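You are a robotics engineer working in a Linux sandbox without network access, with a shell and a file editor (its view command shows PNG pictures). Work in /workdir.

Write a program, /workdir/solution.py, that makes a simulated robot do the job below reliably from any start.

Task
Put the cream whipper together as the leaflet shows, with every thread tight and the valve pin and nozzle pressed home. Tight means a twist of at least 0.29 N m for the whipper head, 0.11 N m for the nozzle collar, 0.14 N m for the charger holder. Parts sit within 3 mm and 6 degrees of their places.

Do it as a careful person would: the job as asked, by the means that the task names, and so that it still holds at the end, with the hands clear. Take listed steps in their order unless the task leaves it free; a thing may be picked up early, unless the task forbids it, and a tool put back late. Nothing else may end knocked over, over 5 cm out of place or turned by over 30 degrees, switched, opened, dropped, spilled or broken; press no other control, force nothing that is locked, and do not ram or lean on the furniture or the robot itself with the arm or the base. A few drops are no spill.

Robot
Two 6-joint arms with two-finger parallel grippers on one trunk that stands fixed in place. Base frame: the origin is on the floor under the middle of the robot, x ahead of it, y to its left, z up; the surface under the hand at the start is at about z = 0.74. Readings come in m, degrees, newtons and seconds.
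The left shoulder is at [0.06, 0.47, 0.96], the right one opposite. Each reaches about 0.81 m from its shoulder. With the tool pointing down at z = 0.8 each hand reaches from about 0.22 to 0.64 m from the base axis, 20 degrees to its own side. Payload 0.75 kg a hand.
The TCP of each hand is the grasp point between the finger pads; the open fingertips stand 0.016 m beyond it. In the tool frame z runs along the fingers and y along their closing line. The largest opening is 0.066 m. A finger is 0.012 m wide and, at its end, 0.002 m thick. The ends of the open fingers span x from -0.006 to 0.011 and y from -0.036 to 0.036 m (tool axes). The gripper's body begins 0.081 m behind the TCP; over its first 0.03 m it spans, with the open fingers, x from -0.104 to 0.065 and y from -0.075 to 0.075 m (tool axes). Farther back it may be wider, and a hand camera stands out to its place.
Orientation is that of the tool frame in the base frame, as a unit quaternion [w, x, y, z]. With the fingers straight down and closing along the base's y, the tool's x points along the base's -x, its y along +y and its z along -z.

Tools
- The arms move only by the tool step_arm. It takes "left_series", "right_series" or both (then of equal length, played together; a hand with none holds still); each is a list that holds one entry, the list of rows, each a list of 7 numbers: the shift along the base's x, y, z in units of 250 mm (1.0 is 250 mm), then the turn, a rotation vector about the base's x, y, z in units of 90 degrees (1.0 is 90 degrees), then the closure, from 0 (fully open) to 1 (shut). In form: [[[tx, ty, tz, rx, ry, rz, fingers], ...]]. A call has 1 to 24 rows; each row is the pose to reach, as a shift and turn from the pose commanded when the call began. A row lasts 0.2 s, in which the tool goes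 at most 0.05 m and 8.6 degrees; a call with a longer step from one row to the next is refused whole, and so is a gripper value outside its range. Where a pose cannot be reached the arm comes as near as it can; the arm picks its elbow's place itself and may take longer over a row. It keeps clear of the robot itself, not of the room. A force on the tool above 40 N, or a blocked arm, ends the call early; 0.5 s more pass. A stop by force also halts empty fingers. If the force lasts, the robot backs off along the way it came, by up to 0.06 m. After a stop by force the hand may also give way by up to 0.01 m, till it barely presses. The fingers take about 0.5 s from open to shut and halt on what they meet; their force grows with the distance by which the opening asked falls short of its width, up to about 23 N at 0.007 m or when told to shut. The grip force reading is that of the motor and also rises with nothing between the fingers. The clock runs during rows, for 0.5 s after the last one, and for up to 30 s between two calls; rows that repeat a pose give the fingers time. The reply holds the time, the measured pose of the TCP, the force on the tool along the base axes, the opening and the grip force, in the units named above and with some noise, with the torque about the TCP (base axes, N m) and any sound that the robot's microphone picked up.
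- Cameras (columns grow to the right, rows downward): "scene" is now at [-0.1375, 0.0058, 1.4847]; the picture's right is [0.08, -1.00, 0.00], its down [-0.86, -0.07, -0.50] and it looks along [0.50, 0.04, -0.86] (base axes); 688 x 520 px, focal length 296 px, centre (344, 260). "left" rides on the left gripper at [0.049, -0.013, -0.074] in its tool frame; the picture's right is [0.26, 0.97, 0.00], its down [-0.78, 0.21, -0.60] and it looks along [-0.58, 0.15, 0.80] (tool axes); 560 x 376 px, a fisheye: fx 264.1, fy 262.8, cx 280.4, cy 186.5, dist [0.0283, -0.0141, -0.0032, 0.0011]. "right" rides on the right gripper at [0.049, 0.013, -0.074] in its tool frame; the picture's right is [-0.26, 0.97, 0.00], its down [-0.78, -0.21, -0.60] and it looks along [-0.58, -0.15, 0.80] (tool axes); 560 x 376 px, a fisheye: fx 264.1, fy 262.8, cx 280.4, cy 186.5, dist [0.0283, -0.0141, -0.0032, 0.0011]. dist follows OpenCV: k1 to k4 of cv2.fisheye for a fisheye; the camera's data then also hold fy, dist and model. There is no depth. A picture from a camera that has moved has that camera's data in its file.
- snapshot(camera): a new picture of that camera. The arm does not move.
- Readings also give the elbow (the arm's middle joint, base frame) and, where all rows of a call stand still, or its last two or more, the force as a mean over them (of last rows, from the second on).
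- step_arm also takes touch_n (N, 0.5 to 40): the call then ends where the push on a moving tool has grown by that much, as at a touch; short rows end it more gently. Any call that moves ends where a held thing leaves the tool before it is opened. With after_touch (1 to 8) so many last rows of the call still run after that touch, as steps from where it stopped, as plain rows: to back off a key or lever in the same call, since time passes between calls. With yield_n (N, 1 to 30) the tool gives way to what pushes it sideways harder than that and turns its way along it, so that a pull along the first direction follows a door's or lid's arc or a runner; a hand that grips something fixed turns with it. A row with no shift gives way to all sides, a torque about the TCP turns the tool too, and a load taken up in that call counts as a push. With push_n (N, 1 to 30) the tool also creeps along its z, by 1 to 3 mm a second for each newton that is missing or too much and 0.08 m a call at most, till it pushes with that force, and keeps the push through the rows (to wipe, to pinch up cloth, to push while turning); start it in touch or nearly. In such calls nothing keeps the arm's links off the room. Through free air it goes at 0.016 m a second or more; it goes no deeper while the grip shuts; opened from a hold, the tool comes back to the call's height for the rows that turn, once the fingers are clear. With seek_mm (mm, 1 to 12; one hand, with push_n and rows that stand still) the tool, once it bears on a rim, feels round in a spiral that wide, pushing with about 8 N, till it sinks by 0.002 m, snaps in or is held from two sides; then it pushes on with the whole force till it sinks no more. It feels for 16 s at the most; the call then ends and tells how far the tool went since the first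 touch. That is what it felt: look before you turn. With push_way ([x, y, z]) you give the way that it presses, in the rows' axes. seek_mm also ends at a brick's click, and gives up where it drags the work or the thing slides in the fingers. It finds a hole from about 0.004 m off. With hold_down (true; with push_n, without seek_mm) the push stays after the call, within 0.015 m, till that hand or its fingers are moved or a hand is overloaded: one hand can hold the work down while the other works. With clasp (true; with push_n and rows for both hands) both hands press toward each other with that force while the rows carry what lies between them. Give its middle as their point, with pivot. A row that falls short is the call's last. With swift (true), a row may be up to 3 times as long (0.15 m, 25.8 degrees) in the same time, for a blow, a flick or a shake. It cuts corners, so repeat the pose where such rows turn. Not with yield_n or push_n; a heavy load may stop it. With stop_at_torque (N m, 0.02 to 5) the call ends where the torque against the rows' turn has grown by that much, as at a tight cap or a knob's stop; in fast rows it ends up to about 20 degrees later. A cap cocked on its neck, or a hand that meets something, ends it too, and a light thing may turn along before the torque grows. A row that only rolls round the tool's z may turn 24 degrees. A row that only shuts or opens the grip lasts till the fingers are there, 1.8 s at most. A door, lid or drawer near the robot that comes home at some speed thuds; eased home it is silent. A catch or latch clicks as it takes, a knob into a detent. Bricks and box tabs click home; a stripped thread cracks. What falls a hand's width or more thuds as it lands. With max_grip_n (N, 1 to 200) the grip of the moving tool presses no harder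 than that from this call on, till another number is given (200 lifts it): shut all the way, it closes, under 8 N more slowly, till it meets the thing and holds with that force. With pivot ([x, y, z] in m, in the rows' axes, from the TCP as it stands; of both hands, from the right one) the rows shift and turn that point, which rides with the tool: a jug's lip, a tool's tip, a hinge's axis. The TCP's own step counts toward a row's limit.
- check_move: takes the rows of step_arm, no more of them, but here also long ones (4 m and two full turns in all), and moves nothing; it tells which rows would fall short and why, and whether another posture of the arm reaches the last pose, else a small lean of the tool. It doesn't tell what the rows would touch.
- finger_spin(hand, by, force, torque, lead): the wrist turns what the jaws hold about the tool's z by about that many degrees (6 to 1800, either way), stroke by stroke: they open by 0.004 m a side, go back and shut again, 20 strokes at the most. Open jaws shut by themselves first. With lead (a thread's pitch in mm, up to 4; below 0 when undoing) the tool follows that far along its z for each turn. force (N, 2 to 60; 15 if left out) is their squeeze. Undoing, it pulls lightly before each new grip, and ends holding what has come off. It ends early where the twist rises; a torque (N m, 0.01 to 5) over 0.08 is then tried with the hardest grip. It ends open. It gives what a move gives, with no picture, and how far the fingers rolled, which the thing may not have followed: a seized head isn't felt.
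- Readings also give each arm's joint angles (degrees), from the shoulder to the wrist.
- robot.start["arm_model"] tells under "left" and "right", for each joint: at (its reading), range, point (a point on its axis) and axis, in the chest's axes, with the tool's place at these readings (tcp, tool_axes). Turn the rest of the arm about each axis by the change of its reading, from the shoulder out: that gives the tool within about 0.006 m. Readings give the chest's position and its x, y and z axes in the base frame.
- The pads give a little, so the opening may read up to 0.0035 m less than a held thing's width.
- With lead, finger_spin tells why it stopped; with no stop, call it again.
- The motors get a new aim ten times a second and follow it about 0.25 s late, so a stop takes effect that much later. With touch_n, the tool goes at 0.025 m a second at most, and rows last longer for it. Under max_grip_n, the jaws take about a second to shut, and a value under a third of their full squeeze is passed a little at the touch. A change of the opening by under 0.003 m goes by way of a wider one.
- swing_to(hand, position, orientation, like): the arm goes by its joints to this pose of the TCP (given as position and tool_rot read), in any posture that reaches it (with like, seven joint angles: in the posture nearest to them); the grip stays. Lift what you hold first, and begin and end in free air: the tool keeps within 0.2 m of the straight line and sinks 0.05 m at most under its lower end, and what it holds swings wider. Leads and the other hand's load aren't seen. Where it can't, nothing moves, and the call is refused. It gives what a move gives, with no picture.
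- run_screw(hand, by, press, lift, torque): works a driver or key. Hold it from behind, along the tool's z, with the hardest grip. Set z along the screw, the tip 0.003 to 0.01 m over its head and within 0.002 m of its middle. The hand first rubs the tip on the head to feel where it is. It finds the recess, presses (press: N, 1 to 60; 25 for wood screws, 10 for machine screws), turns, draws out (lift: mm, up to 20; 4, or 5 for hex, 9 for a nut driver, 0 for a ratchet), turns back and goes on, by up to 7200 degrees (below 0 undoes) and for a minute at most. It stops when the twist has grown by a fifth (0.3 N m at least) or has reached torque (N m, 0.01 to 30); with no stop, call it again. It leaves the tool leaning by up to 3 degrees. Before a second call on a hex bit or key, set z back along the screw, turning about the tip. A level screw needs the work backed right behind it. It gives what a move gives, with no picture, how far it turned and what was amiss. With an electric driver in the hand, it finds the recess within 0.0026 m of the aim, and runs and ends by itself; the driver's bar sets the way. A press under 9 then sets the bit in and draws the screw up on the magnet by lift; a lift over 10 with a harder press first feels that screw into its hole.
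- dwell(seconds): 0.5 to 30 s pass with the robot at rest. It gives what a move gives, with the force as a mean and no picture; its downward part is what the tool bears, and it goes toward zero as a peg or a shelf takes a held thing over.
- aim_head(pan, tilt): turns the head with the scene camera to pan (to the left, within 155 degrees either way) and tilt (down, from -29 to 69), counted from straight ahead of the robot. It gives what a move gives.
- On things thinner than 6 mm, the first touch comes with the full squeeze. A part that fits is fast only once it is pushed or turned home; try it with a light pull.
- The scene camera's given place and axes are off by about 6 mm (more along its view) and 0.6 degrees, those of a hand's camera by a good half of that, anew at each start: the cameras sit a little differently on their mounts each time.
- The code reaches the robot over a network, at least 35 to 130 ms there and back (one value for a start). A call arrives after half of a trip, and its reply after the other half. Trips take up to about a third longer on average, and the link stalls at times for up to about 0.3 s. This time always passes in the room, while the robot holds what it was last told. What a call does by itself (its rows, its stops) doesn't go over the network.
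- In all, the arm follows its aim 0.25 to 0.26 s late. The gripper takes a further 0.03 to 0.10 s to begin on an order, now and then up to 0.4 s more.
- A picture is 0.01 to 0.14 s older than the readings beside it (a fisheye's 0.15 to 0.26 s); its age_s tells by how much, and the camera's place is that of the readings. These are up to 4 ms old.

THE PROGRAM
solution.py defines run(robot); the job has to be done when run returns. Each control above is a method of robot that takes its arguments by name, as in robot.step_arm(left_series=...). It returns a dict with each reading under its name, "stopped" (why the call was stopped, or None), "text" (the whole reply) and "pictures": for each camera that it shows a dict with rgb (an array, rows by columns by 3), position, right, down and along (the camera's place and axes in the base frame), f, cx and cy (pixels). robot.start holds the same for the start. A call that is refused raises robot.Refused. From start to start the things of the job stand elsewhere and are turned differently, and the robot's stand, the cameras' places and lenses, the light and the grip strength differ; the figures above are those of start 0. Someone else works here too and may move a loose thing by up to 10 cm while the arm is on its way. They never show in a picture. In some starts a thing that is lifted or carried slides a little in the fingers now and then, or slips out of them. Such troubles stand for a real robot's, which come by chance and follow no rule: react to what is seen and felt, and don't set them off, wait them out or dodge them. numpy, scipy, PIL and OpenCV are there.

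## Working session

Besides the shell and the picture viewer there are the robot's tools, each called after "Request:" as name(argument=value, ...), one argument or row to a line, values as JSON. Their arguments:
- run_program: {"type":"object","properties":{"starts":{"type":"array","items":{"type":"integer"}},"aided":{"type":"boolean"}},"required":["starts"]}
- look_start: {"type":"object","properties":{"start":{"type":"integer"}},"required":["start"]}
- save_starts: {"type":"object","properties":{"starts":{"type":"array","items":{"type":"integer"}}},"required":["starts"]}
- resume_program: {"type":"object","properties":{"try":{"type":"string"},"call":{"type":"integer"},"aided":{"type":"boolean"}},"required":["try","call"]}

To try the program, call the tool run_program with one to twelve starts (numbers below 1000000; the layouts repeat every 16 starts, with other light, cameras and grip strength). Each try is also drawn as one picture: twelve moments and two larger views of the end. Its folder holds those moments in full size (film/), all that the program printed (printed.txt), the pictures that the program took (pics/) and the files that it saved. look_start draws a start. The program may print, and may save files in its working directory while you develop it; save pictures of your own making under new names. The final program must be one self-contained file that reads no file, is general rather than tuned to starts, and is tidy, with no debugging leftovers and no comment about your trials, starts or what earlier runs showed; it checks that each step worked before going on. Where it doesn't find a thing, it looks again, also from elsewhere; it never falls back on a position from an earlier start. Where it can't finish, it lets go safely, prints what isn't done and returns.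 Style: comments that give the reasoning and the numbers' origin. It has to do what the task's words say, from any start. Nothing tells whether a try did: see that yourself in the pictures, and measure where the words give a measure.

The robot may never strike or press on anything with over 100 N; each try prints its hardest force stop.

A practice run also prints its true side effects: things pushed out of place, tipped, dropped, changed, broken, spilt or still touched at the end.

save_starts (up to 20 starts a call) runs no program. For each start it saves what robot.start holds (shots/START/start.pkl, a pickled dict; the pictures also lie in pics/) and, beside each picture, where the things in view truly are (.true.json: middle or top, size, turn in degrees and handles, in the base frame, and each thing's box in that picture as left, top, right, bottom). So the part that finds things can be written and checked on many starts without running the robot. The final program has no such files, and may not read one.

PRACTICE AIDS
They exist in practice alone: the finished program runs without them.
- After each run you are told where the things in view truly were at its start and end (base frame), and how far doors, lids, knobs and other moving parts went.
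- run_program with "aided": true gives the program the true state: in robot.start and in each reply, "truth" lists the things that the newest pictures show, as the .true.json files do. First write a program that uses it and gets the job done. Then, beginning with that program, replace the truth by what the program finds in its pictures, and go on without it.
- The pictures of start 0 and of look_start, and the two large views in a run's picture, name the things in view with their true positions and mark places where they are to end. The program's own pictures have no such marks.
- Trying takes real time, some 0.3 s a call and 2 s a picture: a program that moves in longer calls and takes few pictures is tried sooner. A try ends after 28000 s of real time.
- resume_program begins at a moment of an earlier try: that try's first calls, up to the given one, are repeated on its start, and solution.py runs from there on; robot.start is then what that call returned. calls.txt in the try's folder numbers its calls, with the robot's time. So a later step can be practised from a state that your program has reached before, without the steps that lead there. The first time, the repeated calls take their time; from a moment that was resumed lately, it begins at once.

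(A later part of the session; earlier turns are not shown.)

```bash
cd /workdir/dev; ls -la . src; wc -l src/*.py
```

```text
.:
total 849344
drwxr-xr-x 4 agent agent      4096 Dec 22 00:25 .
drwxr-xr-x 7 agent agent      4096 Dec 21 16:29 ..
-rw-r--r-- 1 agent agent      1153 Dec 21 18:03 a5.py
-rw-r--r-- 1 agent agent       662 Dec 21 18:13 a6.py
-rw-r--r-- 1 agent agent      1472 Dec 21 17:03 an1.py
-rw-r--r-- 1 agent agent       780 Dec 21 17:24 an2.py
-rw-r--r-- 1 agent agent       907 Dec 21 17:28 an3.py
-rw-r--r-- 1 agent agent      1619 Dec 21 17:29 an4.py
-rw-r--r-- 1 agent agent      7914 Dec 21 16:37 ba.py
-rw-r--r-- 1 agent agent       769 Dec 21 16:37 ba1.py
-rw-r--r-- 1 agent agent      1332 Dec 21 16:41 ba2.py
-rw-r--r-- 1 agent agent      1868 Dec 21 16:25 base0.py
-rwxr-xr-x 1 agent agent       259 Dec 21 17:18 build.sh
-rw-r--r-- 1 agent agent      2464 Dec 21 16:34 cam.py
-rw-r--r-- 1 agent agent 434693756 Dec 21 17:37 coll.pkl
-rw-r--r-- 1 agent agent       881 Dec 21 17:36 coll.py
-rw-r--r-- 1 agent agent 434714725 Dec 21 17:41 coll2.pkl
-rw-r--r-- 1 agent agent      1300 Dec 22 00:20 dbg.py
-rw-r--r-- 1 agent agent      3319 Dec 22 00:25 dry.py
-rw-r--r-- 1 agent agent         1 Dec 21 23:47 e0.py
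-rw-r--r-- 1 agent agent      1018 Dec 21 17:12 e1.py
-rw-r--r-- 1 agent agent      2107 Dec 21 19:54 e10.py
-rw-r--r-- 1 agent agent      1901 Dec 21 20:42 e11.py
-rw-r--r-- 1 agent agent       831 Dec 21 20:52 e12.py
-rw-r--r-- 1 agent agent        41 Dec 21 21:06 e13.py
-rw-r--r-- 1 agent agent      3313 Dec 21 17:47 e7.py
-rw-r--r-- 1 agent agent       784 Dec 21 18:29 e8.py
-rw-r--r-- 1 agent agent      1467 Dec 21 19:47 e9.py
-rw-r--r-- 1 agent agent       298 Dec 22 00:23 ed.py
-rw-r--r-- 1 agent agent      1982 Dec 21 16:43 em.py
-rw-r--r-- 1 agent agent       282 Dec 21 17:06 f0.py
-rw-r--r-- 1 agent agent      1910 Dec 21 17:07 f1.py
-rw-r--r-- 1 agent agent      3951 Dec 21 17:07 f2.py
-rw-r--r-- 1 agent agent      2382 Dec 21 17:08 fing.pkl
-rw-r--r-- 1 agent agent      2802 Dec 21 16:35 fit0.py
-rw-r--r-- 1 agent agent      5439 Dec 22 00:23 hook.py
-rw-r--r-- 1 agent agent      3687 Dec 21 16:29 kin.py
-rw-r--r-- 1 agent agent       573 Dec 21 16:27 mont.py
-rwxr-xr-x 1 agent agent       438 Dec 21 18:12 nn.sh
-rw-r--r-- 1 agent agent       145 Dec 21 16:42 o1.txt
-rw-r--r-- 1 agent agent       799 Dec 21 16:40 ov.py
-rw-r--r-- 1 agent agent      1015 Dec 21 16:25 p1.py
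-rw-r--r-- 1 agent agent      1730 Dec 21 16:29 p2.py
-rw-r--r-- 1 agent agent      2470 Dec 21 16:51 p3.py
-rw-r--r-- 1 agent agent      1411 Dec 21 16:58 p4.py
-rw-r--r-- 1 agent agent      1973 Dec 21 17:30 p5.py
-rw-r--r-- 1 agent agent      1755 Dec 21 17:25 p6.py
-rw-r--r-- 1 agent agent      5511 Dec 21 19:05 p7.py
-rw-r--r-- 1 agent agent      3210 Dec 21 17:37 rp.py
-rw-r--r-- 1 agent agent       922 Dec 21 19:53 s1.py
-rw-r--r-- 1 agent agent       696 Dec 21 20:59 s2.py
-rw-r--r-- 1 agent agent       260 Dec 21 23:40 s3.py
-rw-r--r-- 1 agent agent      1247 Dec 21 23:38 s4.py
-rw-r--r-- 1 agent agent       316 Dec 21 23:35 s5.py
-rw-r--r-- 1 agent agent       544 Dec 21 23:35 s6.py
-rw-r--r-- 1 agent agent       791 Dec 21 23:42 s7.py
-rw-r--r-- 1 agent agent      2074 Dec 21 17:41 sb.json
-rw-r--r-- 1 agent agent      6888 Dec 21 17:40 sb.py
drwxr-xr-x 2 agent agent      4096 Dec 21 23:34 src
drwxr-xr-x 2 agent agent      4096 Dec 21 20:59 src_ctx3
-rw-r--r-- 1 agent agent      2431 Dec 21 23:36 sv.py
-rw-r--r-- 1 agent agent       502 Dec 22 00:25 t.py
-rw-r--r-- 1 agent agent       596 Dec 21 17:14 t1.py
-rw-r--r-- 1 agent agent     26309 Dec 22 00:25 truth.pkl
-rw-r--r-- 1 agent agent       723 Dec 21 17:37 v1.py
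-rw-r--r-- 1 agent agent       927 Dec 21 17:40 v2.py
-rw-r--r-- 1 agent agent       795 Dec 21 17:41 v3.py

src:
total 120
drwxr-xr-x 2 agent agent  4096 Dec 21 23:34 .
drwxr-xr-x 4 agent agent  4096 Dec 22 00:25 ..
-rw-r--r-- 1 agent agent  6024 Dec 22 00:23 10_kin.py
-rw-r--r-- 1 agent agent 10341 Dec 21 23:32 20_shapes.py
-rw-r--r-- 1 agent agent  6768 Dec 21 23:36 25_picture.py
-rw-r--r-- 1 agent agent 12433 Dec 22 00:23 30_world.py
-rw-r--r-- 1 agent agent  9414 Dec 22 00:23 35_find.py
-rw-r--r-- 1 agent agent  7353 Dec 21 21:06 40_drive.py
-rw-r--r-- 1 agent agent 10525 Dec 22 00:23 50_arm.py
-rw-r--r-- 1 agent agent 15963 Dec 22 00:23 60_hands.py
-rw-r--r-- 1 agent agent 19195 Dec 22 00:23 70_job.py
  163 src/10_kin.py
  200 src/20_shapes.py
  122 src/25_picture.py
  249 src/30_world.py
  169 src/35_find.py
  149 src/40_drive.py
  212 src/50_arm.py
  332 src/60_hands.py
  404 src/70_job.py
 2000 total
```

```bash
cd /workdir/dev; cat src/70_job.py
```

```text
# ---------------------------------------------------------------------------------------------
# The job.
# ---------------------------------------------------------------------------------------------

class Seat:
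    """Where a part goes, in mm in the frame of the part that bears it.

    On its way down the part's foot passes the `rims`, comes to `rest`, and is pressed or
    screwed `home`. A thread has the `twist` (N m) that the task asks for.
    """

    def __init__(self, base, aside, rims, rest, home, twist=None):
        self.base, self.aside, self.twist = base, aside * MM, twist
        self.rims, self.rest, self.home = np.array(rims) * MM, rest * MM, home * MM


SEATS = {  # in the leaflet's order
    "gasket": Seat("bottle", 0, [151.3], 130, 130),
    "sieve": Seat("bottle", 0, [151.3], 128, 128),
    "head": Seat("bottle", 0, [159.5], 144, 138, twist=0.29),
    "pin": Seat("head", OUTLET, [41.7], 39, 34),
    "collar": Seat("head", OUTLET, [56, 41.7], 38, 33, twist=0.11),
    "nozzle": Seat("collar", 0, [38.5], 32, 28),
    "holder": Seat("head", INLET, [44.4], 39, 33, twist=0.14),
}
# A hand's camera sees a strip 0.16 m deep and 0.6 m wide: how far from the front edge, and its y.
STRIPS = {"left": [(0.08, 0.25), (0.28, 0.25)],
          "right": [(0.08, -0.15), (0.22, -0.15), (0.22, -0.4), (0.08, -0.4)]}
ROLL = 165 * DEG  # the wrist rolls 175 degrees either way


class Job:
    """The right hand assembles. The left one hands it far parts, and holds the bottle."""

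    def __init__(self, robot):
        self.link = Link(robot)
        self.world = World(self.link)
        self.left, self.right = (Hand(self.world, hand) for hand in HANDS)
        self.front = None  # the x of the table's front edge
        self.done = []

    # -- looking round ----------------------------------------------------------------------------

    def views(self):
        """Pictures of the whole table: the scene camera's, then some from each hand."""
        world = self.world
        self.left.park()
        self.right.park()
        self.link.call("aim_head", pan=0, tilt=55)
        scene = Picture("scene", self.link.call("snapshot", camera="scene")["pictures"]["scene"])
        world.prepare(scene)
        if self.front is None:
            finder = Finder(world, [scene])
            world.put("tray", "table", finder.tray(), spread(0, 2, 5, 0))
            world.fit(scene, "tray")
            world.stand("leaflet", finder.leaflet(), 8)
            self.front = finder.front()
        world.loosen("tray", spread(0, 1, 3, 0))
        taken = []
        for hand in (self.left, self.right):
            tray = world.pose("tray")[:3, 3]
            # Three rolls over the tray show the joints' offsets; the others cover the table.
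            aims = [(tray, yaw) for yaw in (0, 80, -80)] + [
                (np.r_[self.front + ahead, y, tray[2]], 0) for ahead, y in STRIPS[hand.hand]]
            for point, yaw in aims:
                point = point + world.random.uniform(-0.02, 0.02, 3) * [1, 1, 0]
                try:
                    hand.gaze(point, 0.3, (yaw + np.arange(-20, 21, 10)) * DEG, SHAPES)
                except Trouble:
                    continue
                picture = hand.snapshot()
                world.fit(picture, "tray")
                taken.append((picture, inverse(world.pose("tray")) @ picture.pose))
            hand.park()
        world.aim(scene)
        for picture, from_tray in taken:
            picture.pose = world.pose("tray") @ from_tray
        return [scene] + [picture for picture, _ in taken]

    def survey(self):
        """Finds the bottle and every part that is not on it, however it stands or lies."""
        world = self.world
        stack = world.riders("bottle") or ["bottle"]
        loose = [name for name in PARTS[1:] if name not in stack]
        last = {name: world.local(name) for name in PARTS if world.parent.get(name) == "table"}
        for name in loose:
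            world.parent.pop(name, None)
        if "bottle" in world.parent:
            world.stand("bottle", world.pose("bottle"), 4)
        world.unseen = SHAPES["bottle"].height + 0.04 * ("head" in stack) + 0.06 * ("collar" in stack)
        try:
            finder = Finder(world, self.views())
        finally:
            world.unseen = 0
        finder.identify(["bottle"] + loose, ((self.front + 0.035, self.front + 0.47), (-0.6, 0.5)), last)

    # -- making room ------------------------------------------------------------------------------

    def free_spots(self, name):
        """Spots on the table or the tray with room for this part, and how much room."""
        world, radius = self.world, SHAPES[name].radius
        spots = sheet((self.front + 0.035 + radius, self.front + 0.3), (-0.55, 0.2), (0, 0), 0.01)
        spots[:, 2] = world.ground(spots)
        spots = carry(world.pose("table"), spots)
        room = Room(world, "left", world.riders(name)).distances(spots + 5 * MM * UP) - radius
        return spots[room > 0.012], room[room > 0.012]

    def distance(self, spots, point):
        return np.linalg.norm((spots - point)[..., :2], axis=-1)

    def bottle_costs(self, spots):
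        """How ill these spots suit the work.

        The right hand reaches the holder's top up to 0.5 m from its shoulder, the level left
        one the bottle up to 0.72 m from its own. A hand needs 0.12 m beside the bottle.
        """
        world = self.world
        near = [self.distance(spots, world.pose(name)[:3, 3]) for name in world.things()
                if name in PARTS[1:] and world.parent[name] == "table"]
        right, left = (self.distance(spots, hand.chain.shoulder) for hand in (self.right, self.left))
        return (sum(4 * np.maximum(0.12 - far, 0) for far in near) + np.maximum(0.68 - left, 0)
                + 0.3 * (world.ground(spots) > 0) + 9 * ((right > 0.5) | (left > 0.725)))

    def work_spots(self):
        """Spots for the bottle, best first."""
        spots, _ = self.free_spots("bottle")
        costs = self.bottle_costs(spots) + 0.3 * self.distance(spots, self.world.pose("bottle")[:3, 3])
        return [spots[k] for k in np.argsort(costs) if costs[k] < 9]

    def part_spots(self, name):
        """Spots where the right hand can take this part from straight above, best first."""
        world = self.world
        spots, room = self.free_spots(name)
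        reach = self.distance(spots, self.right.chain.shoulder)
        moved, bottle = (self.distance(spots, world.pose(thing)[:3, 3]) for thing in (name, "bottle"))
        costs = moved - 4 * np.minimum(room, 0.04) + np.maximum(reach - 0.5, 0)
        good = (reach > 0.28) & (reach < 0.555) & (bottle > 0.125) & (moved > 0.03)
        return [spots[k] for k in np.argsort(costs) if good[k]]

    @staticmethod
    def apart(spots, count):
        """The first few of these spots that lie 3 cm from each other."""
        kept = []
        for spot in spots:
            if len(kept) < count and all(np.linalg.norm(spot - other) > 0.029 for other in kept):
                kept.append(spot)
        return kept

    def resting(self, hand, grip, tool, spot, tilt):
        """The best pose at this spot, upright or lying, for a part held with `tool`, or None."""
        R = max((rot_exp(way * tilt * unit(tool[:3, 1] * [1, 1, 0])) for way in (1, -1)),
                key=lambda R: -(R @ tool[:3, 2])[2])
        poses = [SHAPES[grip.name].resting(spot, rot_z(heading) @ R) for heading in ROUND]
        # A lying part is next taken from its top end, so that end should face the right shoulder.
        inward = unit((self.right.chain.shoulder - spot) * [1, 1, 0])
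        return hand.placing(grip, tool, poses, 0.03, lambda P, T: 1 - P[:3, 2] @ inward)

    def relocate(self, name, spots):
        """Moves a part to one of these spots: upright if it can be, or else a step nearer to that."""
        grip = GRIPS[name]
        for tilt, hand in product((0, np.pi / 2), (self.right, self.left)):
            ways = [hand.plan(grip, [lean]) for lean in ROUND if abs(abs(lean) - tilt) < 50 * DEG]
            ways = sorted(filter(None, ways), key=lambda way: hand.grip_pose(grip, *way)[0][2, 2])
            reached = [spot for spot in spots if self.distance(spot, hand.chain.shoulder) < 0.68]
            for way, spot in product(ways, self.apart(reached, 12)):
                if self.resting(hand, grip, grip.tool(*way), spot, tilt) is not None:
                    (self.left if hand is self.right else self.right).park()
                    if not hand.take(grip, way):
                        return hand.park()
                    hand.lift()
                    P = self.resting(hand, grip, hand.in_hand(), spot, tilt)
                    if P is None:
                        raise Trouble(f"the {name} cannot be set down as it is held")
                    hand.put_down(P)
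                    return hand.park()
        raise Trouble(f"neither hand can move the {name}")

    def arrange(self, name):
        """Has the bottle stand where both hands reach it, with a way in for the left one."""
        world = self.world
        for _ in range(6):
            P, spots = world.pose("bottle"), self.work_spots()
            foot, bare = P[:3, 3], "head" not in world.riders("bottle")
            # The left hand's body passes 44 mm over the table, so only the taller parts matter.
            tall = [part for part in ("holder", "head", "collar", "sieve", "nozzle")
                    if world.parent[part] == "table" and part != name]
            if P[2, 2] < 0.9 or (bare and spots and (
                    self.bottle_costs(foot) > self.bottle_costs(spots[0]) + 0.15)):
                self.relocate("bottle", spots)
            elif not SEATS[name].twist or self.left.way_in(foot, [name]) is not None:
                return
            else:
                part = next((part for k, part in enumerate(tall)
                             if self.left.way_in(foot, [name] + tall[:k + 1]) is not None), "bottle")
                self.relocate(part, spots if part == "bottle" else [
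                    spot for spot in self.part_spots(part) if spot[1] < foot[1]])
        raise Trouble("there is no room to work in")

    def fetch(self, name):
        """Gets a part into the right hand. One with a thread must lie on the wrist's axis."""
        leans = np.array([0] if SEATS[name].twist else [0, 15, -15]) * DEG
        for _ in range(8):
            way = self.world.pose(name)[2, 2] > 0.9 and self.right.plan(GRIPS[name], leans)
            if not way:
                self.relocate(name, self.part_spots(name))
            elif self.right.take(GRIPS[name], way):
                return self.right.lift()
        raise Trouble(f"the right hand cannot get at the {name}")

    # -- assembling -------------------------------------------------------------------------------

    def target(self, name, height):
        seat = SEATS[name]
        return pose(carry(self.world.pose(seat.base), [seat.aside, 0, height]))

    def height(self, name):
        return (inverse(self.world.pose(SEATS[name].base)) @ self.world.pose(name))[2, 3]

    def wound(self, T):
        """How much of the right wrist's clockwise roll is used up in this pose."""
        q = self.right.joints(T, 0)
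        return 0 if q is None else q[5] + ROLL

    def insert(self, name):
        """Takes the held part down over or into its seat, and again if it catches on a rim."""
        hand, seat = self.right, SEATS[name]
        top = self.target(name, seat.rims[0])
        P = hand.placing(hand.held, hand.in_hand(), [top @ pose(R=rot_z(yaw)) for yaw in ROUND], 0.03,
                         lambda P, T: self.wound(T) if seat.twist else 0)
        if P is None:
            raise Trouble(f"the right hand cannot bring the {name} to its seat")
        hand.bring(P, 0.03)
        hand.look(name, seat.base)
        for _ in range(5):
            hand.settle(hand.tool_for(self.target(name, seat.rims[0] + 0.01)), 1.5 * MM)
            hand.look(name, seat.base)
            if seat.twist and not hand.centred():
                raise Trouble(f"the {name} has slid off the wrist's axis")
            if all(self.passes(name, rim) for rim in seat.rims):
                hand.lower(self.target(name, seat.rest))
                hand.feel()
                hand.look(name)
                if self.height(name) < seat.rest + max(2.5 * MM, (seat.rims[-1] - seat.rest) / 5):
                    return self.attach(name)
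        raise Trouble(f"the {name} does not go into its seat")

    def passes(self, name, rim):
        """Takes the held part through a rim. One that catches there swivels in the fingers."""
        hand = self.right
        before = hand.in_hand()
        hand.dip(self.target(name, rim), 4 * MM, 4 * MM)
        hand.look(name, SEATS[name].base)
        return before[2, :3] @ hand.in_hand()[2, :3] > np.cos(4 * DEG)

    def attach(self, name):
        """From now on the part rides on its seat's axis."""
        world, seat = self.world, SEATS[name]
        local = inverse(world.pose(seat.base)) @ world.pose(name)
        world.put(name, seat.base, pose([seat.aside, 0, local[2, 3]], rot_z(yaw_of(local))),
                  spread(0.3, 3, 0.3, 2))

    def sink(self, name, depth):
        """Notes that a part on its seat may have gone down by about this much."""
        world, seat = self.world, SEATS[name]
        local = world.local(name)
        world.put(name, seat.base, shifted(local, -UP * min(depth, local[2, 3] - seat.home)),
                  spread(0.3, 3, 0.3, 2))

    def press(self, name):
        """Presses harder step by step till the catch is heard; that takes 10 to 16 N."""
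        self.link.heard = ""
        for push in (8, 13, 18, 22, 26):
            if "snap" not in self.link.heard:
                self.right.drive.bear(push, 2)
        self.sink(name, SEATS[name].rest - SEATS[name].home)

    def stroke(self, name, push, limit):
        """Turns the held part clockwise as far as the wrist goes. True if it has met resistance."""
        drive, world = self.right.drive, self.world
        drive.bear(push, 2)
        start, stop = drive.q[5], None
        while not stop and drive.q[5] < ROLL - 25 * DEG:
            stop = drive.roll(min(90 * DEG, ROLL - 20 * DEG - drive.q[5]), 4 * DEG, stop_at_torque=limit)
        turned = drive.q[5] - start
        world.base[name] = world.base[name] @ pose(R=rot_z(-turned))
        self.sink(name, 1.7 * MM * turned / (2 * np.pi))
        if stop and "torque grew" not in stop:
            self.right.check(stop)
        return bool(stop)

    def tighten(self, name):
        """Turns on in small steps. True once the twist is safely over what the task asks.

        The reading holds the wrist's friction, 0.03 N m and up to a third of the load.
        """
        drive, asked = self.right.drive, SEATS[name].twist
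        twists = [0, 0]
        while np.mean(twists[-3:]) < 1.6 * asked + 0.03 and drive.q[5] < ROLL + 5 * DEG and len(twists) < 25:
            self.right.check(drive.roll(1.5 * DEG, 0.5 * DEG))
            twists.append(drive.twist)
        drive.roll(-drive.twist / 0.15 * DEG, DEG)  # the wrist gives 1 degree for 0.15 N m
        return np.convolve(twists, np.ones(3) / 3).max() > 1.3 * asked + 0.03

    def regrip(self, name):
        """Winds the wrist back for another stroke."""
        hand, grip = self.right, GRIPS[name]
        if SHAPES[name].bulges:  # the fingers have to pass over the head's lever
            hand.let_go()
            self.retake(name)
        else:
            hand.drive.bear(0)
            hand.drive.grip(grip.width + 8 * MM)
            hand.check(hand.drive.roll(-ROLL - hand.drive.q[5], 20 * DEG))
            hand.drive.grip(0)
            hand.feel()

    def retake(self, name):
        """Grips a part that is on its seat, with the wrist wound back."""
        hand, grip = self.right, GRIPS[name]
        for _ in range(3):
            way = hand.plan(grip, [0], self.wound)
            if way and hand.take(grip, way):
                return
        raise Trouble(f"the right hand cannot get at the {name}")

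    def screw(self, name):
        """One stroke starts the thread, with a push that keeps the bottle from turning along."""
        limit = 0.7 * SEATS[name].twist
        if not self.left.held:
            self.stroke(name, 12, limit)
            self.right.drive.bear(10, 2)
            self.left.hold()
        for _ in range(10):  # the longest thread takes five strokes
            self.regrip(name)
            if self.stroke(name, 6, limit) and self.tighten(name):
                self.right.drive.bear(10, 2)
                return self.left.withdraw()
        raise Trouble(f"the {name} does not get tight")

    def mount(self, name):
        """Does one step of the leaflet, or what is left of it, and checks it in a picture."""
        world, hand, seat = self.world, self.right, SEATS[name]
        if world.parent[name] == seat.base:
            self.retake(name)
        else:
            self.arrange(name)
            self.fetch(name)
            self.insert(name)
        if seat.twist:
            self.screw(name)
        elif seat.home < seat.rest:
            self.press(name)
        hand.let_go()
        hand.examine(name)
        if abs(self.height(name) - seat.home) > 2.5 * MM:
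            raise Trouble(f"the {name} is not home")

    # -- the whole --------------------------------------------------------------------------------

    def free_hands(self):
        """Sets down what is being carried, and takes the hands away from everything else."""
        for hand in (self.right, self.left):
            if hand.carries() and hand.drive.width > hand.held.width / 2:
                name = hand.held.name
                hand.line(shifted(hand.pose(), 0.03 * UP))
                spots = self.work_spots() if name == "bottle" else self.part_spots(name)
                for tilt, spot in product((0, np.pi / 2), self.apart(spots, 30)):
                    P = self.resting(hand, hand.held, hand.in_hand(), spot, tilt)
                    if P is not None:
                        hand.put_down(P)
                        break
            hand.withdraw()

    def do(self):
        """Each step gets six attempts, with a fresh look round after each that fails."""
        fresh = False
        for name in SEATS:
            for attempt in range(6):
                try:
                    if attempt:
                        self.free_hands()
                    if attempt or not fresh:
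                        self.survey()
                        fresh = True
                    self.mount(name)
                    self.done.append(name)
                    break
                except Trouble as why:
                    print(f"{name}: {why}")
            else:
                return


def run(robot):
    job = Job(robot)
    job.do()
    missing = [name for name in SEATS if name not in job.done]
    try:
        job.free_hands()
    except Trouble as why:
        print(why)
    print("Not done: " + ", ".join(missing) if missing else "The cream whipper is assembled.")
```

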